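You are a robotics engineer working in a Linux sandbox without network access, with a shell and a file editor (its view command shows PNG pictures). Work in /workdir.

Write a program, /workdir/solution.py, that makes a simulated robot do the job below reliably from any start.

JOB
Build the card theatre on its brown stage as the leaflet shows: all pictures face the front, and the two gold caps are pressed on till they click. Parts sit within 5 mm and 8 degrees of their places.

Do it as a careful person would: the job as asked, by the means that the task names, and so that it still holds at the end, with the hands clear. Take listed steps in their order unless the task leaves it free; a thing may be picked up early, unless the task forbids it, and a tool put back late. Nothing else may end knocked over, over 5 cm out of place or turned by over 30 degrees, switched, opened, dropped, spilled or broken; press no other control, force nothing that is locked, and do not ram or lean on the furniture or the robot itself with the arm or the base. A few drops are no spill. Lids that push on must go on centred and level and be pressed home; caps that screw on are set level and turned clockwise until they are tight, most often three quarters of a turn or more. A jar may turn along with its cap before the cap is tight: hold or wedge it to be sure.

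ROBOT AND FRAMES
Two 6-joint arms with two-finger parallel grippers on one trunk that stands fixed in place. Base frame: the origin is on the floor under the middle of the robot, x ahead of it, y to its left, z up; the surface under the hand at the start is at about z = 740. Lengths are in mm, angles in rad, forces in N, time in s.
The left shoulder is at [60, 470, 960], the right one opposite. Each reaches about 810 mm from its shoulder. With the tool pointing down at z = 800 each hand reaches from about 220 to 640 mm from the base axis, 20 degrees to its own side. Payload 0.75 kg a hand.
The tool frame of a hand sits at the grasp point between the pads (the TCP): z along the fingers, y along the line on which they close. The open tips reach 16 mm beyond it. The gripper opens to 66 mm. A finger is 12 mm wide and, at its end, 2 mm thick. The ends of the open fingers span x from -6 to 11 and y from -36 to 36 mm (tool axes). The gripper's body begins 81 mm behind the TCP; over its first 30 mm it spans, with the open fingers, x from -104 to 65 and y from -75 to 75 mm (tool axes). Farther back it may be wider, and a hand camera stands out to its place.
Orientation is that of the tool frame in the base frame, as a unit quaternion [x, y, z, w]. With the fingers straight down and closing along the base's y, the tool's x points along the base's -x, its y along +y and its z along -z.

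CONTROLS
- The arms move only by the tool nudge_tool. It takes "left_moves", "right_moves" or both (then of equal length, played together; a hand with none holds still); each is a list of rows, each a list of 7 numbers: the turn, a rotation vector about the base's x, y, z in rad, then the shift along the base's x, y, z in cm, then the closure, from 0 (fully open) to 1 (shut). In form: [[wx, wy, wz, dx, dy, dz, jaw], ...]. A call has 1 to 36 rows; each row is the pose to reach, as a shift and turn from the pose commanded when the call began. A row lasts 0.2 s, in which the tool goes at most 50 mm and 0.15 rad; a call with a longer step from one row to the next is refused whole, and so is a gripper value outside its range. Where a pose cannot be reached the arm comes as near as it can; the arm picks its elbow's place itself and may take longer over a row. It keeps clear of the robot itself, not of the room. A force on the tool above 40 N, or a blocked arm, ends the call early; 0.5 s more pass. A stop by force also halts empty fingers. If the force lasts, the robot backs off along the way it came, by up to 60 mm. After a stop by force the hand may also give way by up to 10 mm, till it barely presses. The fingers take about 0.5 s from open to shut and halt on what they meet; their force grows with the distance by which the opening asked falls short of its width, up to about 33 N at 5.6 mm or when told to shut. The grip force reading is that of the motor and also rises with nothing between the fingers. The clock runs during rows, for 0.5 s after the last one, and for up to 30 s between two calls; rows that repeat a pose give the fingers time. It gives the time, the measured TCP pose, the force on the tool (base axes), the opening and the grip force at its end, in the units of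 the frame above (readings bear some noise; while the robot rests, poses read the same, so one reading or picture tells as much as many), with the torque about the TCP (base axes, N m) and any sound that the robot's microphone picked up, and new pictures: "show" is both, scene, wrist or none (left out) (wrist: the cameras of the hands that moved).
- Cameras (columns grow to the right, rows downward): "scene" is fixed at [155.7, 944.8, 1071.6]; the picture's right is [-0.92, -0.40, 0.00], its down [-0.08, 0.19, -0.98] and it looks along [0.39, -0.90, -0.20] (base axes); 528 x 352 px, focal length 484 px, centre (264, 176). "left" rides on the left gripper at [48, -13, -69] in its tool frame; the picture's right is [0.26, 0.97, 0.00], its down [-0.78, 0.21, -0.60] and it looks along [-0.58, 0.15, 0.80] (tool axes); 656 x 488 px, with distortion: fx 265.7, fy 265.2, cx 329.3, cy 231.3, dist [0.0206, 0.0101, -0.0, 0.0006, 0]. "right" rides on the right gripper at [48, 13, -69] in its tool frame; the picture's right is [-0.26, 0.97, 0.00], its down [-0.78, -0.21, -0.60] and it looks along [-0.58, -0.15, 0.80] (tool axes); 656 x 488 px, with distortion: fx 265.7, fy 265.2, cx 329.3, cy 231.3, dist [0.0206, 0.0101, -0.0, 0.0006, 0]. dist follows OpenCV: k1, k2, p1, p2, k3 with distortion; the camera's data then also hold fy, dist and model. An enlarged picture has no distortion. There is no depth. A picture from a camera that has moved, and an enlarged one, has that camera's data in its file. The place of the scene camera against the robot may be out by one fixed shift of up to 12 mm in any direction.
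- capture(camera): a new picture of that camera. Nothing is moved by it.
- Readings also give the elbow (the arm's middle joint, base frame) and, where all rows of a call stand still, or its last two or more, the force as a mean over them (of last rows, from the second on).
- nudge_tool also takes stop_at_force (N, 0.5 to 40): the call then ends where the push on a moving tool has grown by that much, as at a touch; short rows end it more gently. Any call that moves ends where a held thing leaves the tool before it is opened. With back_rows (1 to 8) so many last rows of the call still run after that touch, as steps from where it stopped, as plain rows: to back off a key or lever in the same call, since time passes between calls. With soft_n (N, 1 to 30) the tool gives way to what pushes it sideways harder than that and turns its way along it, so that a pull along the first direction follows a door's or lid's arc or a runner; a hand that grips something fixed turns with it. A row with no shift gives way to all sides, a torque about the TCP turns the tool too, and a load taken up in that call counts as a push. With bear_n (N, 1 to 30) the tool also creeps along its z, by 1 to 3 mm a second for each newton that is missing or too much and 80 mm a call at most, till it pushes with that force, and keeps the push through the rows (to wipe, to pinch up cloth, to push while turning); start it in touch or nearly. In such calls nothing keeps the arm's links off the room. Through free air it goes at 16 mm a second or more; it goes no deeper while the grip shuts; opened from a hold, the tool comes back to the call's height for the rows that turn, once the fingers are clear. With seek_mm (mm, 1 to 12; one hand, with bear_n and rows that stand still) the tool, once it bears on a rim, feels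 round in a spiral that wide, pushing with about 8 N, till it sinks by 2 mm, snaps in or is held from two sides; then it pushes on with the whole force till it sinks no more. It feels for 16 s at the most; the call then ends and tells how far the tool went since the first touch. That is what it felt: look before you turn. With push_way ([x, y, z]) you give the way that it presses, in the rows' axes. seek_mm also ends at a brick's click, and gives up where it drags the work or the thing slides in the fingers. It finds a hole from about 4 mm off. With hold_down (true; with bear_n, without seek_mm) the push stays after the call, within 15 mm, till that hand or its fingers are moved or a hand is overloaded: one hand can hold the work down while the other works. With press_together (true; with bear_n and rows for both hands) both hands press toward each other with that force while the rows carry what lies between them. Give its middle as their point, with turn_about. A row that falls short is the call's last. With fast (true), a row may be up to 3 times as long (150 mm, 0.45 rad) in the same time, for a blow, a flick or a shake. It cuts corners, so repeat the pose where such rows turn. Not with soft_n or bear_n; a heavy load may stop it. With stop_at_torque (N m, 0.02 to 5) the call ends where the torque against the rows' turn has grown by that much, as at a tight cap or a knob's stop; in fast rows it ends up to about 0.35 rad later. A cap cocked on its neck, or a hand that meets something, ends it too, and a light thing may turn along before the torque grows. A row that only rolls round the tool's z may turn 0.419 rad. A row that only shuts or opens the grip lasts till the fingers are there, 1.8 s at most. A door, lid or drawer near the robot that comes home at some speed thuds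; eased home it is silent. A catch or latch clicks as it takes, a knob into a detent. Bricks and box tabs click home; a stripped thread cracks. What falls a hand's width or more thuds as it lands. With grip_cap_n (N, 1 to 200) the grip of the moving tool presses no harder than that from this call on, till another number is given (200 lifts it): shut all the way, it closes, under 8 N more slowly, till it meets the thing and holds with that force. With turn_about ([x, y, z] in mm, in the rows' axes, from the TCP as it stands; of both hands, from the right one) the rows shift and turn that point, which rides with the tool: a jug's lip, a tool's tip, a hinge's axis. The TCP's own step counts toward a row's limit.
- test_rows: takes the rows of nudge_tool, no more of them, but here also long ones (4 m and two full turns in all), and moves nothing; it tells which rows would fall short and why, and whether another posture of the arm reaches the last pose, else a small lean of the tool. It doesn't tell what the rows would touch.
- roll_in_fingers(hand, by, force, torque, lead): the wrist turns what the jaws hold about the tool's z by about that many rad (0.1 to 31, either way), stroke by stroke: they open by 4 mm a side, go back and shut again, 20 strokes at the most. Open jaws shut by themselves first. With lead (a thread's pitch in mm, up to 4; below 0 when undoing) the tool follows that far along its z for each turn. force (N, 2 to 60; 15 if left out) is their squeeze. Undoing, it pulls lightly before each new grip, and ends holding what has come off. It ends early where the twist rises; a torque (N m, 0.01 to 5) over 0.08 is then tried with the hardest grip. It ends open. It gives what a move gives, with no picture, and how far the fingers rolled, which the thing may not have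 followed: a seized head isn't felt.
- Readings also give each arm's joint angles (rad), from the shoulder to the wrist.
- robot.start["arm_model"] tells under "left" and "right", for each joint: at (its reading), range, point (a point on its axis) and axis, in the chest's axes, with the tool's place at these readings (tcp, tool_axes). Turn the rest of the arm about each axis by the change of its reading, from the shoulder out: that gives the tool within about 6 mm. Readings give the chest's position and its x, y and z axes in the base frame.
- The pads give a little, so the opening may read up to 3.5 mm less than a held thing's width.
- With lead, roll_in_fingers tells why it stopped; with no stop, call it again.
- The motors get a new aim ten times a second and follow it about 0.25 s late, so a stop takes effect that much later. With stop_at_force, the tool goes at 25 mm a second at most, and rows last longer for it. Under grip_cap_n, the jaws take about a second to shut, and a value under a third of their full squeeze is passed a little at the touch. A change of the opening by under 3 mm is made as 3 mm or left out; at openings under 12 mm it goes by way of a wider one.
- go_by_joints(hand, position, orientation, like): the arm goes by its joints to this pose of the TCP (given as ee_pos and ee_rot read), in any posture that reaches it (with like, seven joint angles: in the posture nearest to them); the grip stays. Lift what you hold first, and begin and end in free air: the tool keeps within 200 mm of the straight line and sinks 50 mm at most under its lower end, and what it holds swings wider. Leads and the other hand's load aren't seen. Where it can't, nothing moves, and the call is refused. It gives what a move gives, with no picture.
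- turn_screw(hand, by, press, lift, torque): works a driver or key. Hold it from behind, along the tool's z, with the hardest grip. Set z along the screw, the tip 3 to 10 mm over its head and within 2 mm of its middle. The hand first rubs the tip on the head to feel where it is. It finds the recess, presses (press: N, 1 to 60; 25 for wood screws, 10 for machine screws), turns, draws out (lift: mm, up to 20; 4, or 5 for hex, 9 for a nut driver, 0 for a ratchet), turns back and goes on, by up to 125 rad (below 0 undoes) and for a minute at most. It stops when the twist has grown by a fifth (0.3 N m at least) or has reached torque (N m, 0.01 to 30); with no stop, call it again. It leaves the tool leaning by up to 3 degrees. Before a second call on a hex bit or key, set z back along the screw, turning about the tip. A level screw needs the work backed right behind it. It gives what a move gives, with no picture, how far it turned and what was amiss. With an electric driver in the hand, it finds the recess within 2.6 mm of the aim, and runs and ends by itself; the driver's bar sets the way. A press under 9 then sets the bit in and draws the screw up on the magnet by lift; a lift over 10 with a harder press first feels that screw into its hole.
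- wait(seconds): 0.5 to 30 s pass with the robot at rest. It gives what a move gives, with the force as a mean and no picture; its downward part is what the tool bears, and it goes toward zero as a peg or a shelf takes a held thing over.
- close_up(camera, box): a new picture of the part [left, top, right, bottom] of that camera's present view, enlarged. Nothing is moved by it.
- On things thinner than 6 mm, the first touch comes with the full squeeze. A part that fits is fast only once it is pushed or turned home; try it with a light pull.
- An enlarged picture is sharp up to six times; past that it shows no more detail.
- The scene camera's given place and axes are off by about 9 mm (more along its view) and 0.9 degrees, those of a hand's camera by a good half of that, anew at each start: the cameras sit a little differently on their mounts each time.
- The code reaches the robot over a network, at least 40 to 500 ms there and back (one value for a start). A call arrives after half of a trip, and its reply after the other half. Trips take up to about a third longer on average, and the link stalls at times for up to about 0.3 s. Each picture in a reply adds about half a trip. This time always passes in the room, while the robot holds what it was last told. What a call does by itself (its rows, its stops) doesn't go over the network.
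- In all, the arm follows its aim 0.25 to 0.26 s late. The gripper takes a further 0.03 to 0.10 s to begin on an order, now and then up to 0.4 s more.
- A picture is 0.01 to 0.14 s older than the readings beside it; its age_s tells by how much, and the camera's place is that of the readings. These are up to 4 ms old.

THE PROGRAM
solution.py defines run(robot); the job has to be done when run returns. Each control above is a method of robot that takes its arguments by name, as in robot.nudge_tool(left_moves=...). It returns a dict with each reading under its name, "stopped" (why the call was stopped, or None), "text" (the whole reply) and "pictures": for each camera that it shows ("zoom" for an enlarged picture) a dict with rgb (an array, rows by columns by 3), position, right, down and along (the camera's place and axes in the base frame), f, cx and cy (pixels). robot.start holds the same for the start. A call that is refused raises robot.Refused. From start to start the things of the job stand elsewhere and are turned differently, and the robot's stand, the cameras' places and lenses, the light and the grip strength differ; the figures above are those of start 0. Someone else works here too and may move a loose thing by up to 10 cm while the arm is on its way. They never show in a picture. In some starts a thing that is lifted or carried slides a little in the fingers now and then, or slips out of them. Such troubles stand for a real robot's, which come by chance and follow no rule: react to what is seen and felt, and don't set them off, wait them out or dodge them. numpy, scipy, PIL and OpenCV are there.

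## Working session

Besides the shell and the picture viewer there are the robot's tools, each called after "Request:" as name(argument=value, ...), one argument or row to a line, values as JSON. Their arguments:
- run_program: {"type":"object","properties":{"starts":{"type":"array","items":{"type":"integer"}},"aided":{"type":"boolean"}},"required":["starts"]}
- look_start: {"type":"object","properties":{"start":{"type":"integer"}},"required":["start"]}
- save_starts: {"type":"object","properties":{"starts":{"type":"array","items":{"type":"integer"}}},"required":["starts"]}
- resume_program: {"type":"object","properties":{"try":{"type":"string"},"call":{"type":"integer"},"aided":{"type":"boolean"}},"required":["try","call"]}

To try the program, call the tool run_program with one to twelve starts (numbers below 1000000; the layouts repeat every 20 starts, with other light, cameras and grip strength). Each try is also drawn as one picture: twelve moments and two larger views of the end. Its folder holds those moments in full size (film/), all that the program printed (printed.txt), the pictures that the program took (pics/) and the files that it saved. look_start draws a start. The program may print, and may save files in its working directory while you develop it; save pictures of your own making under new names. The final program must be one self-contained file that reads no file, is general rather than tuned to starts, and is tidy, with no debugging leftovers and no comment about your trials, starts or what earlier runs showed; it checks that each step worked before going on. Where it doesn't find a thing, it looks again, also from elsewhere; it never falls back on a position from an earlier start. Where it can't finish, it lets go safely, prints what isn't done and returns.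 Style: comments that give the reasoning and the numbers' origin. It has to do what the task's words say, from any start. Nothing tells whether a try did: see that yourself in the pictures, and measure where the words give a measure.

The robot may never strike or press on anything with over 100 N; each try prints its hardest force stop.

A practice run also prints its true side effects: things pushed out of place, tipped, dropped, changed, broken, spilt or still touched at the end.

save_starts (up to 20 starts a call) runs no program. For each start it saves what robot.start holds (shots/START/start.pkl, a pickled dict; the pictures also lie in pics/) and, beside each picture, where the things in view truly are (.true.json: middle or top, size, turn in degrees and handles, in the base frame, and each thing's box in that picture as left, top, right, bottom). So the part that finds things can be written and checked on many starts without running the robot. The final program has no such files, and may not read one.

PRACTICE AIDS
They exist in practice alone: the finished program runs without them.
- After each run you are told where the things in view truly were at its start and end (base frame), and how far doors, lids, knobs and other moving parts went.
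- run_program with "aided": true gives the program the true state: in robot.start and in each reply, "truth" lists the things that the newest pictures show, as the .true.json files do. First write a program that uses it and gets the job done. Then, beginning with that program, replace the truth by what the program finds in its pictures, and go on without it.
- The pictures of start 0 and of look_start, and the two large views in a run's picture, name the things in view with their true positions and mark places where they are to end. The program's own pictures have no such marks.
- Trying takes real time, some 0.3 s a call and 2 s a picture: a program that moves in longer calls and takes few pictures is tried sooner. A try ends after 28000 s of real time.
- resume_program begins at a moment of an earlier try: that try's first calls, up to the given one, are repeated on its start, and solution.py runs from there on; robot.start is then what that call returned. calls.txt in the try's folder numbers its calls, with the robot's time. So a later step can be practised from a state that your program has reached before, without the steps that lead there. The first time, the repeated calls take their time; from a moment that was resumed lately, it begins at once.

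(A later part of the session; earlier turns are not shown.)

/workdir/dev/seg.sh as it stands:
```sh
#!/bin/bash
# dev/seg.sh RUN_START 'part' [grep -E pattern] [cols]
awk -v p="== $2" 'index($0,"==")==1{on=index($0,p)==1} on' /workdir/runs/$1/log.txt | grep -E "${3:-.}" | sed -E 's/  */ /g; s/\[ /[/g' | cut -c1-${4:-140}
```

```bash
cd /workdir; dev/seg.sh 053_start52 'arch' '==|jaw|\^|!!|steer' 130 | head -18; dev/seg.sh 053_start43 'autumn' '' 140 | grep -v loc | sed -E 's/ c[0-9]+ t[0-9]+//' | head -70
```

```text
== arch r t64 (-28,128) a17 L0 c553 t784 real1161
 jaw r 22.0 [1.1 -0.1 0.8 -0.1 -0.6 -0.1] c558 t793 gap 21.6 F [-3.7, 0.4, 0.4]
 steer r True 0 [-1. 0.7 1.5 -0.1 -0. -0. ] s586 c559 t795 gap 21.6 F [-15.3, 0.0, 1.2]
 steer r False 4 [2. -1.2 1.9 -0.2 -0.4 -0.5] s593 c564 t800 gap 21.6 F [17.3, -0.3, -4.2]
 jaw r 0 [-2. 1.2 5.1 0.3 -0.2 0.7] c565 t802 gap 4.4 F [-1.8, -1.3, -1.9]
 ^ [1. -24.2 141.6] g3.9 s593 [0 0 -7]
 ^ [-2. -24.1 141.9] g3.9 s589 [21 1 -6]
 ^ [-1.5 -24.3 142.5] g4.2 s588 [15 2 -6]
 ^ [-0.1 -26.1 147.7] g3.9 s589 [5 2 -1]
 ^ [-2.7 -24.7 149.1] g3.4 s590 [-8 2 -6]
 ^ [-0.6 -25.8 149. ] g3.6 s589 [20 2 -5]
 ^ [-1.9 -26. 148.9] g3.6 s588 [-1 4 -8]
 ^ [-2.2 -24.1 151.2] g3.4 s589 [-16 3 -5]
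 ^ [12. -51.3 165.8] g2.3 s592 [12 0 -3]
 !! c575 812.8 stopped in row 1 (right hand): the held thing left the tool; the commanded pose is now the measured one []
 jaw l 23.4 [0.1 0. 0.2 -0. -0. 0. ] c578 t815 gap 23.4 F [0.4, -0.1, -1.1]
 jaw r 15.0 [0.3 -0. 0.3 -0. -0.1 -0. ] c582 t819 gap 15.1 F [-7.4, 0.2, -0.5]
 jaw l 23.4 [0.1 0. 0.1 -0. -0. 0. ] c628 t872 gap 23.4 F [-2.6, 1.0, -1.3]
== autumn tree r t48 (-9,80) a0 L22 real905
 stand autumn tree #64 253 1.00 [0.1 -0.4 0.2 0. 0. -0.1]
 jaw r 15.0 [-0.8 -0.3 -0.3 0.2 0.3 -0.1] gap 15.2 F [-0.7, 0.8, 1.9]
 steer r True 0 [-0.2 -0.3 -0.3 -0.2 0. -0. ] s471 gap 15.2 F [-7.5, -1.2, 2.2]
 steer r True 4 [0.5 0.6 0.1 0.3 -0.1 -0. ] s469 gap 15.2 F [-5.4, 1.0, 2.7]
 jaw r 0 [0.8 -0.2 -0.1 -0.1 -0.1 -0.2] gap 1.2 F [-2.9, -0.5, 1.4]
 ^ [-0.7 -8.6 93.5] g1.2 s471 [0 1 -5]
 jaw l 66.0 [-0.1 0.1 -0.5 -0. 0.1 -0. ] gap 66.0 F [0.6, -1.0, 3.8]
 stage [(200, 0.8), (164, 0.81)] [0.65, 0.72, 0.02]
 held #65 245 1.00 chg [0.2 0.2 0.1 0.8 0.2 0. ] off [0.8 -1.7 45.5 0.6 -1.7 45.5] rot [-0.1 -24.5 -0.7] gap 1.2 F [0.1, 0.2, 1.4]
 steer r True 3 [-0.7 1.1 16.6 -0.7 1.1 16.5] [-0.5 0.6 0.5 0.3 0.1 0.1] s588 gap 1.2 F [-14.0, -6.8, 2.1]
 held #66 245 1.00 chg [-0.2 0. 0.3 -0. -0.2 -0.1] off [0.6 -0.6 9.5 0.6 -0.6 9.5] rot [0.2 -22.5 -0. ] gap 1.2 F [-13.5, -6.8, 1.
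 steer r False 10 [-0.9 -2.3 2.8 -1. -2.3 2.9] [1. -1. -0. -0.2 0. -0.3] s592 gap 1.2 F [5.5, 3.4, -0.4]
 > lower [-1.4 -0.3 -3.8] g1.2 [-2 -2 3] 
 held #67 191 0.98 chg [0.1 -0.2 -0.1 0.5 -0.6 -0.1] off [-0.2 0.5 -3.6 -0.1 0.5 -3.9] rot [0.9 -22.6 0.1] gap 1.2 F [-2.1, -0.7, 
 > relax [-0. 0.7 -2.9] g1.2 [-12 -6 2] 
 > open_t [-30.7 -8.5 71.1] g18.2 [-11 -4 2] 
 jaw r 18.418790501658588 [-0.1 0.6 0.4 0.1 -0.1 0.1] gap 18.2 F [-10.7, -4.0, 2.4]
 > let_up [-3.8 -9.3 69.2] g18.2 [16 7 -6] 
 > go_str [-3.8 -10.1 85.1] g18.2 [2 0 -4] 
 BUILT autumn tree #68 33 0.15 [-0.1 -1. 11.6 13.1 -20.9 -0.2] c439
 jaw l 66.0 [0. 0.1 0.1 0. 0. 0. ] gap 66.0 F [-12.7, 9.7, -2.6]
 stage [(322, 0.81), (353, 0.9)] [0.36, 0.66, -0.2]
 BUILT autumn tree #69 49 0.22 [-0.1 -0. 0.1 -14.7 -19.8 0.1] c446
 jaw l 66.0 [0.1 0. -0. 0. -0. -0.1] gap 66.0 F [-7.4, 4.7, -0.4]
 stage [(310, 0.79), (358, 0.89)] [0.32, 0.65, -0.22]
 BUILT autumn tree #70 48 0.22 [-0. 0.5 0. -14.3 -19.7 0.2] c453
SETBACK the autumn tree isn't in its place c453 check < build < persist < run < run < <module> < _run_code < _run_module_as_main
 jaw l 66.0 [0.1 -0.2 0.4 -0. -0.1 -0. ] gap 66.0 F [-6.4, 4.8, -2.2]
 jaw r 18.2 [0.5 0.2 0.1 0.1 -0.1 -0. ] gap 18.2 F [2.0, 1.3, 0.3]
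SETBACK the autumn tree isn't to be seen c503 find < build < persist < run < run < <module> < _run_code < _run_module_as_main
 jaw l 66.0 [0.2 -0. 0.2 0. -0. -0. ] gap 66.0 F [-2.7, 0.8, -0.8]
 jaw r 18.2 [0. 0. 0.1 0. -0. 0. ] gap 18.2 F [0.9, 0.4, -1.8]
SETBACK the autumn tree isn't to be seen c553 find < build < persist < run < run < <module> < _run_code < _run_module_as_main
 jaw l 66.0 [0.1 0. 0.1 -0. -0. 0. ] gap 66.0 F [-0.5, 1.0, -1.2]
 jaw r 18.2 [-0. 0.1 0.1 0. -0. 0. ] gap 18.2 F [0.0, 0.5, 0.3]
SETBACK the autumn tree isn't to be seen c603 find < build < persist < run < run < <module> < _run_code < _run_module_as_main
 jaw l 66.0 [0.6 -0.4 0.2 -0.1 -0.2 -0. ] gap 66.0 F [0.7, -0.6, -0.2]
 jaw r 18.2 [-0. 0.1 0.1 0. -0. 0. ] gap 18.2 F [0.6, 0.4, -1.3]
SETBACK the autumn tree isn't to be seen c653 find < build < persist < run < run < <module> < _run_code < _run_module_as_main
 jaw l 66.0 [0. -0. 0.1 -0. -0. 0. ] gap 66.0 F [-0.8, 0.3, -0.5]
 jaw r 18.2 [0. 0. 0. 0. 0. 0.] gap 18.2 F [1.2, 0.2, -1.8]
```

```bash
cd /workdir && wc -l src/* && cat src/60_job.py
```

```text
   121 src/10_geometry.py
   139 src/20_kit.py
   310 src/25_parts.py
   248 src/30_vision.py
   110 src/40_arm.py
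   167 src/45_hand.py
   436 src/50_scene.py
   129 src/55_plan.py
   429 src/60_job.py
  2089 total

# ----------------------------------------------------------------------------------------------
# The job
# ----------------------------------------------------------------------------------------------

class Job(Scene):

    def persist(self, step, *arguments):
        """Do a step, and after a setback try it again in another way."""
        for attempts_left in range(4, -1, -1):
            try:
                step(*arguments)
                self.retrying = False
                return
            except (Setback, self.robot.Refused) as trouble:
                if not attempts_left:
                    raise
                print(f"Trying again: {trouble}")
                self.retrying = True
                self.recover()

    def build(self, part):
        if not any(hand.load for hand in self.hands):
            # A setback may have come after the part went in.
            if part.pose is not None and part.in_place(part.pose):
                return self.check(part, min(self.hands, key=lambda hand: hand.stretch(part.goal)))
            self.find(part)
        hand = self.fetch(part)
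        if isinstance(part, Cap):
            self.press_on(hand)
            self.check(part, hand)
        else:
            self.slide_in(self.carry(hand))
            self.check(part, hand.other)

    # ---- taking

    def find(self, part):
        if isinstance(part, Cap):
            self.find_cap(part)
        elif part.pose is None:
            self.find_cards()
        if part.pose is None:
            raise Setback(f"the {part.name} isn't to be seen")

    def fetch(self, part):
        """Get a part into the hand that is to put it in, and return that hand."""
        holds = plan(self, part)
        if not holds[0].hand.load:
            self.take(holds[0])
        if len(holds) > 1:
            self.pass_over(*holds)
        return holds[-1].hand

    def take(self, hold):
        hand, part = hold.hand, hold.part
        self.make_way(hand, hold.taking)
        hand.jaw = 0
        self.travel(hand, self.outlook(hold))
        self.look(hand)
        views = [self.picture(hand, apply(part.pose, part.points))]
        fit = self.fit_standing(part, part.pose, views) if isinstance(part, Card) else self.fit_cap(part.pose, views)
        if fit.share < 0.5:
            part.pose = None
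            raise Setback(f"the {part.name} is no longer where it was")
        part.pose, shift = fit.pose, apply(fit.pose, hold.pinch) - apply(hold.taking, PINCH)
        if np.linalg.norm(shift) > 18:
            raise Setback(f"the {part.name} stands farther aside than it seemed")
        hand.open_to(hold.opening)
        self.reach_down(hand, shifted(hold.taking, shift))
        self.grasp(hand, part)
        if isinstance(part, Card):
            self.draw_out(hold)
        # A card may have turned in the fingers, with its far end still in the slot.
        self.rise(hand, np.clip(0.6 * np.abs(part.points[:, 1] - hold.pinch[1]).max(), 25, 45) + 60 * hold.askew)

    @staticmethod
    def draw_out(hold):
        """Pull a card out of the rack. It jams unless it is kept upright, and askew fingers press it toward the robot.

        Until it is free, such fingers can't shut, and it lies against the end of the front one.
        """
        hand, card = hold.hand, hold.part
        upright = shifted(hand.tool, (card.pose[0, 3] - apply(hand.tool, PINCH)[0]) * EX)
        hand.move([shifted(upright, (15 * hold.askew, 0, up)) for up in np.linspace(0, SLOT_DEPTH, 5)])
        for _ in range(12):
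            up, spare = hand.tool[2, 3] - upright[2, 3], hand.gap - card.thickness
            if up > SLOT_DEPTH - 4 and spare < 0.3:
                hand.grip = card.between_fingers(hand.grip)
                return
            hand.move([shifted(upright, (spare / 2, 0, up + 4))] * 2, insist=0.9)
        hand.relax()
        hand.load = None
        raise Setback(f"the {card.name} sticks in the rack")

    def outlook(self, hold):
        """A pose close to the grip from which the hand sees the part; a card shows its picture only to the front."""
        hand, part = hold.hand, hold.part
        if isinstance(part, Cap):
            return self.clear_above(hand, shifted(hold.taking, 30 * EZ), 14)
        for skew in (30, 20, 10, 0):
            for up in (0, 15, 30):
                T = part.pose @ hold.grip @ SKEWING[hand.sign][skew] @ pose(-(40 + 30 * self.whim()) * EZ)
                T = hand.drawn_in(shifted(T, (2 * skew - 65, 0, up)))
                room = min(self.room(hand, T, hand.other.balls()), self.clearance(hand.balls(T, hand.body(20))))
                if room > 14 and hand.joints_for(T)[4] > 0.4:
                    return T
        return self.viewpoint(hand, part, part.pose, [hand.other.balls()])

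    def reach_down(self, hand, T):
        above = self.clear_above(hand, shifted(T, 12 * EZ), 9)
        self.travel(hand, above)
        hand.settle_at(above, 2)
        hand.go_straight(shifted(T, 2 * EZ), 5)
        hand.settle_at(T, 1)

    def grasp(self, hand, part):
        hand.open_to(0)
        if hand.gap < 0.4 * part.thickness:
            raise Setback(f"the {hand.side} hand missed the {part.name}")
        hand.load, hand.grip, hand.doubt = part, inv(hand.tool) @ part.pose, 0.15

    def rise(self, hand, mm):
        hand.go_straight(hand.drawn_in(shifted(hand.tool, mm * EZ)))

    def withdraw(self, hand):
        hand.go_straight(self.clear_above(hand, hand.tool, 9))

    def pass_over(self, giving, taking):
        """Pass a card from hand to hand, upright and in front of the chest."""
        part, giver, taker = giving.part, giving.hand, taking.hand
        T = inv(self.calibration.kit_pose()) @ pose((400, 0, MAT_HEIGHT + 130))
        self.stand_aside(taker)
        self.travel(giver, self.clear_above(giver, T @ inv(giver.grip), 30))
        self.watch(taker, part, giver.tool @ giver.grip, [giver.tool])
        self.review(giving)
        taker.jaw = 1 - (part.opening + 6) / OPENING
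        back = pose(-(25 + np.ptp(part.points[:, 2]) / 10 - part.outside(taking.pinch)) * EZ)
        self.travel(taker, giver.tool @ giver.grip @ taking.grip @ back)
        taker.settle_at(giver.tool @ giver.grip @ taking.grip @ back, 2)
        taker.go_straight(giver.tool @ giver.grip @ taking.grip, 5)
        taker.settle_at(giver.tool @ giver.grip @ taking.grip, 1)
        part.pose = giver.tool @ giver.grip
        self.grasp(taker, part)
        giver.open_to(part.opening + 6)
        giver.load = None
        giver.go_straight(giver.tool @ pose(-50 * EZ))
        self.stand_aside(giver)

    # ---- putting in

    def watch(self, viewer, part, T, tools):
        """Send the free hand to where it sees a part at the pose T, clear of the other one at these poses."""
        hand, before = viewer.other, viewer.other.tool
        self.travel(viewer, self.viewpoint(viewer, part, T, [hand.balls(tool) for tool in tools]))
        if hand.load and np.linalg.norm(step_between(before, hand.tool)[:3]) > 20:
            self.travel(hand, before)
        viewer.open_to(OPENING)
        view = self.look(viewer)
        self.track_stage(view)
        return view

    def sways(self, view):
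        """How far toward the back the tops of the two walls stand."""
        walls = [part for part in self.parts if isinstance(part, Wall)]
        for wall in walls:
            fit = self.fit_standing(wall, wall.goal, [view])
            if fit.share > 0.5:
                wall.pose = fit.pose
        return [apply(wall.pose, (WALL_HEIGHT - NOTCH_DEPTH) * EZ)[0] - wall.goal[0, 3] for wall in walls]

    def note_sway(self, part, view):
        backdrop, arch = self.sways(view)
        part.sway = backdrop if isinstance(part, Rail) else (backdrop + arch) / 2

    def measure(self, hand, closely=False):
        """See how the part lies in the fingers, and return its pose. closely: also from the hand's own camera."""
        part = hand.load
        hand.rest_a_moment()
        points = apply(hand.tool @ hand.grip, part.points)
        views = [self.picture(hand.other, np.r_[points, points - 10 * EZ])] + ([self.picture(hand)] if closely else [])
        for view in views:
            self.locate(view.hand, view)
        fit = self.fit_held(hand, views[:1])
        if fit.share < 0.5:
            raise Setback(f"the {part.name} isn't to be seen in the fingers")
        hand.grip, hand.doubt = inv(hand.tool) @ fit.pose, 0.0
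        return fit.pose

    def review(self, planned, closely=False):
        """Measure a hold in free air. The other hand has left 40 mm of room for the one that was planned."""
        hand = planned.hand
        self.measure(hand, closely)
        hold = Hold(self, hand, planned.part, inv(hand.grip))
        shift = np.linalg.norm(hand.to_wrist(hold.placing) - hand.to_wrist(planned.placing))
        if shift > 28 or hand.stretch(planned.placing) < hand.UTMOST + 2 < hand.stretch(hold.placing):
            raise Setback(f"the {planned.part.name} has shifted in the fingers")
        return hold

    def carry(self, hand):
        """Bring a hand's part to a few mm above its place, under the other hand's eye."""
        part = hand.load
        hold = Hold(self, hand, part, inv(hand.grip))
        self.make_way(hand, hold.placing)
        self.travel(hand, self.clear_above(hand, hold.tool_for(25), 10))
        view = self.watch(hand.other, part, part.above_goal(3, hold.lean), [hold.placing, hand.tool])
        if isinstance(part, RoofCard):
            self.note_sway(part, view)
        hold = self.review(hold)
        above = self.clear_above(hand, hold.tool_for(16), 8)
        self.travel(hand, above)
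        hand.settle_at(above, 2)
        hand.go_straight(hold.tool_for(7), 5)
        return self.review(hold, True)

    def lower(self, hold, depth):
        """Line the part up with its place and sink it in. Returns whether it went in, going by the readings.

        A slot's mouth is narrower than the arm can hit. So a part lands 2 mm short of it and is drawn across it
        under a light push (the arm gives 2 mm to a newton), first away from the shoulder, the way that the push
        alone would make it slide. A card that is wedged would lift the stage, so that is never drawn back.
        """
        hand, part = hold.hand, hold.part
        across = unit(hand.to_wrist(hand.tool) * [1, 1, 0]) if isinstance(part, Cap) else part.slotted * EX
        landing = -2 * across + part.slotted * hand.sign * 0.7 * EY

        def off():
            return part.off_mouth(hand.tool @ hand.grip)

        def at(shift, height):
            return shifted(hold.tool_for(height), shift)

        hand.steer(at(landing, 3), lambda: (np.abs(off() - landing - 3 * EZ) < (*part.play, 2)).all(), 10)
        hand.move([at(landing, height) for height in (2.5, -1, -3, -5.5)])
        way = [landing * 2 / 3, landing / 3] + [out * across for out in (0, 0.7, 1.4, 2.1, 2.8)]
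        way += [] if hold.wedged else way[-2::-1]
        if not hand.creep([at(shift, -5.5) for shift in way], lambda: off()[:, 2].max() < -min(0.55 * depth, 3)):
            return False
        if not hold.wedged:
            hand.steer(hold.tool_for(-depth), lambda: -0.7 < off()[:, 2].mean() + depth < min(0.3 * depth, 2), 3)
        return True

    def gather_walls(self, hand):
        """Where the walls lean differently, a rail takes only one of them, and tips in the fingers. Raised off the
        other one, which friction would drag along, it draws the first till they lean alike; there it is pushed home.
        """
        rail, start = hand.load, hand.tool
        ends = apply(start @ hand.grip, rail.ends) - rail.goal[:3, 3]
        hand.settle_at(shifted(start, 3 * EZ), 1.2)
        backdrop, arch = self.sways(self.look(hand.other))
        rail.sway = backdrop if ends[ends[:, 2].argmax(), 0] > 0 else arch
        shift = rail.sway - ends[:, 0].mean()
        hand.go_straight(shifted(start, (shift, 0, 3)), 2)
        hand.settle_at(shifted(start, (shift, 0, 3)), 1.2)
        hand.creep([shifted(start, (shift, 0, -down)) for down in (2, 5, 8, 11)],
                   lambda: hand.tool[2, 3] < start[2, 3] - 3)

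    def slide_in(self, hold):
        hand, part = hold.hand, hold.part
        for _ in range(6):
            depth = part.sinks(hold.lean)
            enough = NOTCH_DEPTH + 2 if isinstance(part, Rail) else 1.4 if hold.wedged else depth / 2
            self.lower(hold, depth)
            off = part.off_mouth(self.measure(hand, True))
            if isinstance(part, Rail) and -enough < off[:, 2].max() < -part.bevel:
                self.gather_walls(hand)
                off = part.off_mouth(self.measure(hand, True))
            if off[:, 2].max() < -enough and np.abs(off[:, 0]).max() < 2 * part.play[0] + 1:
                break
            self.rise(hand, 7 - off[:, 2].min())
            if isinstance(part, RoofCard):
                self.note_sway(part, self.look(hand.other))
            hold = self.review(hold, True)
        else:
            raise Setback(f"the {part.name} doesn't go in")
        hand.relax()
        # That may have let a wedged card's foot rise out of the slot's mouth.
        hand.creep([shifted(hold.tool_for(-down), -0.7 * EX) for down in (2.5, 4, 5.5)],
                   lambda: part.off_mouth(hand.tool @ hand.grip)[:, 2].max() < -1.2)
        hand.load, part.pose = None, part.above_goal(-part.entry)
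        if hold.wedged:
            self.let_upright(hold)
        else:
            hand.open_to(part.opening)
        self.withdraw(hand)

    @staticmethod
    def let_upright(hold):
        """With its foot in the slot, a card drops in once it is free and leans by less than about 12 degrees.

        The front finger brings it to 9 degrees and no farther, for it may have dropped out from between the fingers.
        """
        hand, start = hold.hand, hold.hand.tool
        gap = 5 + 0.12 * hold.pinch[2] + 10 * hold.lean
        x, _, z = apply(inv(hold.part.above_goal(0)) @ start, PINCH - np.sign(start[0, 1]) * gap / 2 * EY)
        to_go = -hold.part.thickness / 2 - z * np.tan(9 * DEG) - x
        hand.open_to(gap)
        if to_go > 0:
            hand.move(line_to(start, hand.drawn_in(shifted(start, to_go * EX), hand.STRETCH), 2, 0.02))

    def press_on(self, hand):
        """Set a cap on its peg and press harder and harder until it clicks.

        A firm push beside the hole would turn it between the fingertips, so it first has to sink under a light one.
        """
        cap, taken_at = hand.load, hand.load.pose @ inv(hand.grip)
        hold = Hold(self, hand, cap, inv(hand.grip))
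        self.make_way(hand, hold.placing)
        self.travel(hand, self.clear_above(hand, hold.tool_for(16), 8))
        for _ in range(6):
            hand.go_straight(hold.tool_for(5), 5)
            view = self.look(hand)
            self.track_stage(view)
            fit = self.fit_cap(hand.tool @ cap.between_fingers(hand.grip), [view], (1, 1, 0.6))
            if fit.share > 0.5:
                hand.grip = inv(hand.tool) @ fit.pose
            if self.lower(hold, 4):
                start = hand.tool
                for force in (18, 24, 30):
                    hand.send([hand.aim] * 10, bear_n=force, push_way=[0, 0, -1])
                    clicked = "snap" in hand.heard() or "click" in hand.heard()
                    hand.set_aim()
                    if clicked:
                        hand.open_to(cap.opening)
                        hand.load, cap.pose = None, cap.goal
                        return self.rise(hand, 35)
                    if np.linalg.norm(step_between(start, hand.tool)[:2]) > 5:
                        break
                break
        # Back on the mat it stands level again.
        self.rise(hand, 25)
        self.reach_down(hand, shifted(taken_at, EZ))
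        hand.open_to(cap.opening)
        hand.load = None
        raise Setback(f"the {cap.name} doesn't click")

    def check(self, part, viewer):
        """See that a part is in its place. If it doesn't seem so, look again from elsewhere."""
        seen = None
        for again in range(3):
            if again:
                self.retrying = True
                self.stand_aside(viewer.other)
                self.watch(viewer, part, part.pose, [viewer.other.tool])
            views = [self.look(viewer, apply(part.pose, part.points))]
            fit = self.fit_built(part, views) if isinstance(part, Card) else self.fit_cap(part.goal, views, (0.5, 0.5, 3))
            if fit.share > 0.6 and fit.found > 15:
                seen = fit.pose
                if part.in_place(seen):
                    part.pose, part.built = seen, True
                    return
        part.pose = seen
        raise Setback(f"the {part.name} isn't in its place")

    def straighten_roof(self):
        """Leaning walls shift the roof by 6 mm. Within 2 mm of upright they stand by themselves."""
        arch = next(part for part in self.parts if part.name == "arch")
        holds = [Hold(self, hand, arch, *grip) for hand in self.hands for grip in arch.grips(hand.sign)]
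        hold = next(by_cost([h for h in holds if h.pinch[2] > WALL_HEIGHT - 20], Hold.cost_to_take))[1]
        hand, viewer = hold.hand, hold.hand.other
        upright = shifted(hold.taking, apply(arch.goal, hold.pinch) - apply(hold.taking, PINCH))
        self.make_way(hand, upright)
        hand.jaw = 1 - 24 / OPENING
        self.travel(hand, self.clear_above(hand, shifted(upright, 30 * EZ), 14))
        view = self.watch(viewer, arch, arch.goal, [upright, hand.tool])
        for _ in range(5):
            if abs(self.sways(view)[1]) < 2.5:
                return
            self.reach_down(hand, upright)
            hand.open_to(3.5)
            for _ in range(4):
                sway = self.sways(self.look(viewer))[1]
                if abs(sway) < 0.9:
                    break
                hand.settle_at(shifted(hand.tool, -sway * EX), 0.6)
            hand.open_to(24)
            hand.go_straight(self.clear_above(hand, shifted(upright, 30 * EZ), 14))
            view = self.look(viewer)
        raise Setback("the roof doesn't stay straight")

    def recover(self):
        """After a setback: take stock of what the hands hold, and get them into free air."""
        for hand in self.hands:
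            hand.rest_a_moment()
            hand.set_aim()
            if hand.load and hand.gap < 0.4 * hand.load.thickness:
                hand.load.pose, hand.load = None, None
            if not hand.load:
                hand.open_to(min(max(hand.gap, Card.opening), OPENING), grip_cap_n=200)
            with contextlib.suppress(Setback):
                self.withdraw(hand)

    def lay_down(self, hand):
        """Set a part that can't be built in on the free mat before the stage, a card leaning so that it lies down."""
        leans = (30, 15, 5, -15) if isinstance(hand.load, Card) else (0,)
        T = max((pose((-105, 0, 2), rot_y(-lean * DEG)) @ inv(hand.grip) for lean in leans), key=hand.at_ease)
        self.make_way(hand, T)
        self.reach_down(hand, T)
        hand.open_to(Cap.opening)
        hand.load = None
        self.withdraw(hand)

    def finish(self):
        """Leave nothing in the hands, and take them away from the work."""
        for hand in self.hands:
            try:
                if hand.load:
                    self.persist(self.lay_down, hand)
                self.persist(self.stand_aside, hand)
            except (Setback, self.robot.Refused) as trouble:
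                print(f"The {hand.side} hand isn't clear of the work: {trouble}.")


def run(robot):
    job = Job(robot)
    try:
        job.find_kit()
        job.persist(job.find_cards)
        for part in job.parts:
            job.persist(job.build, part)
        job.persist(job.straighten_roof)
        print("The theatre is built.")
    except (Setback, robot.Refused) as trouble:
        # Later steps would cover the missing part, so the work ends here.
        missing = [part.name for part in job.parts if not part.built]
        print(f"Stopped, because {trouble}. Not done: {', '.join(missing) or 'straightening the roof'}.")
        with contextlib.suppress(robot.Refused):
            job.recover()
    job.finish()
```

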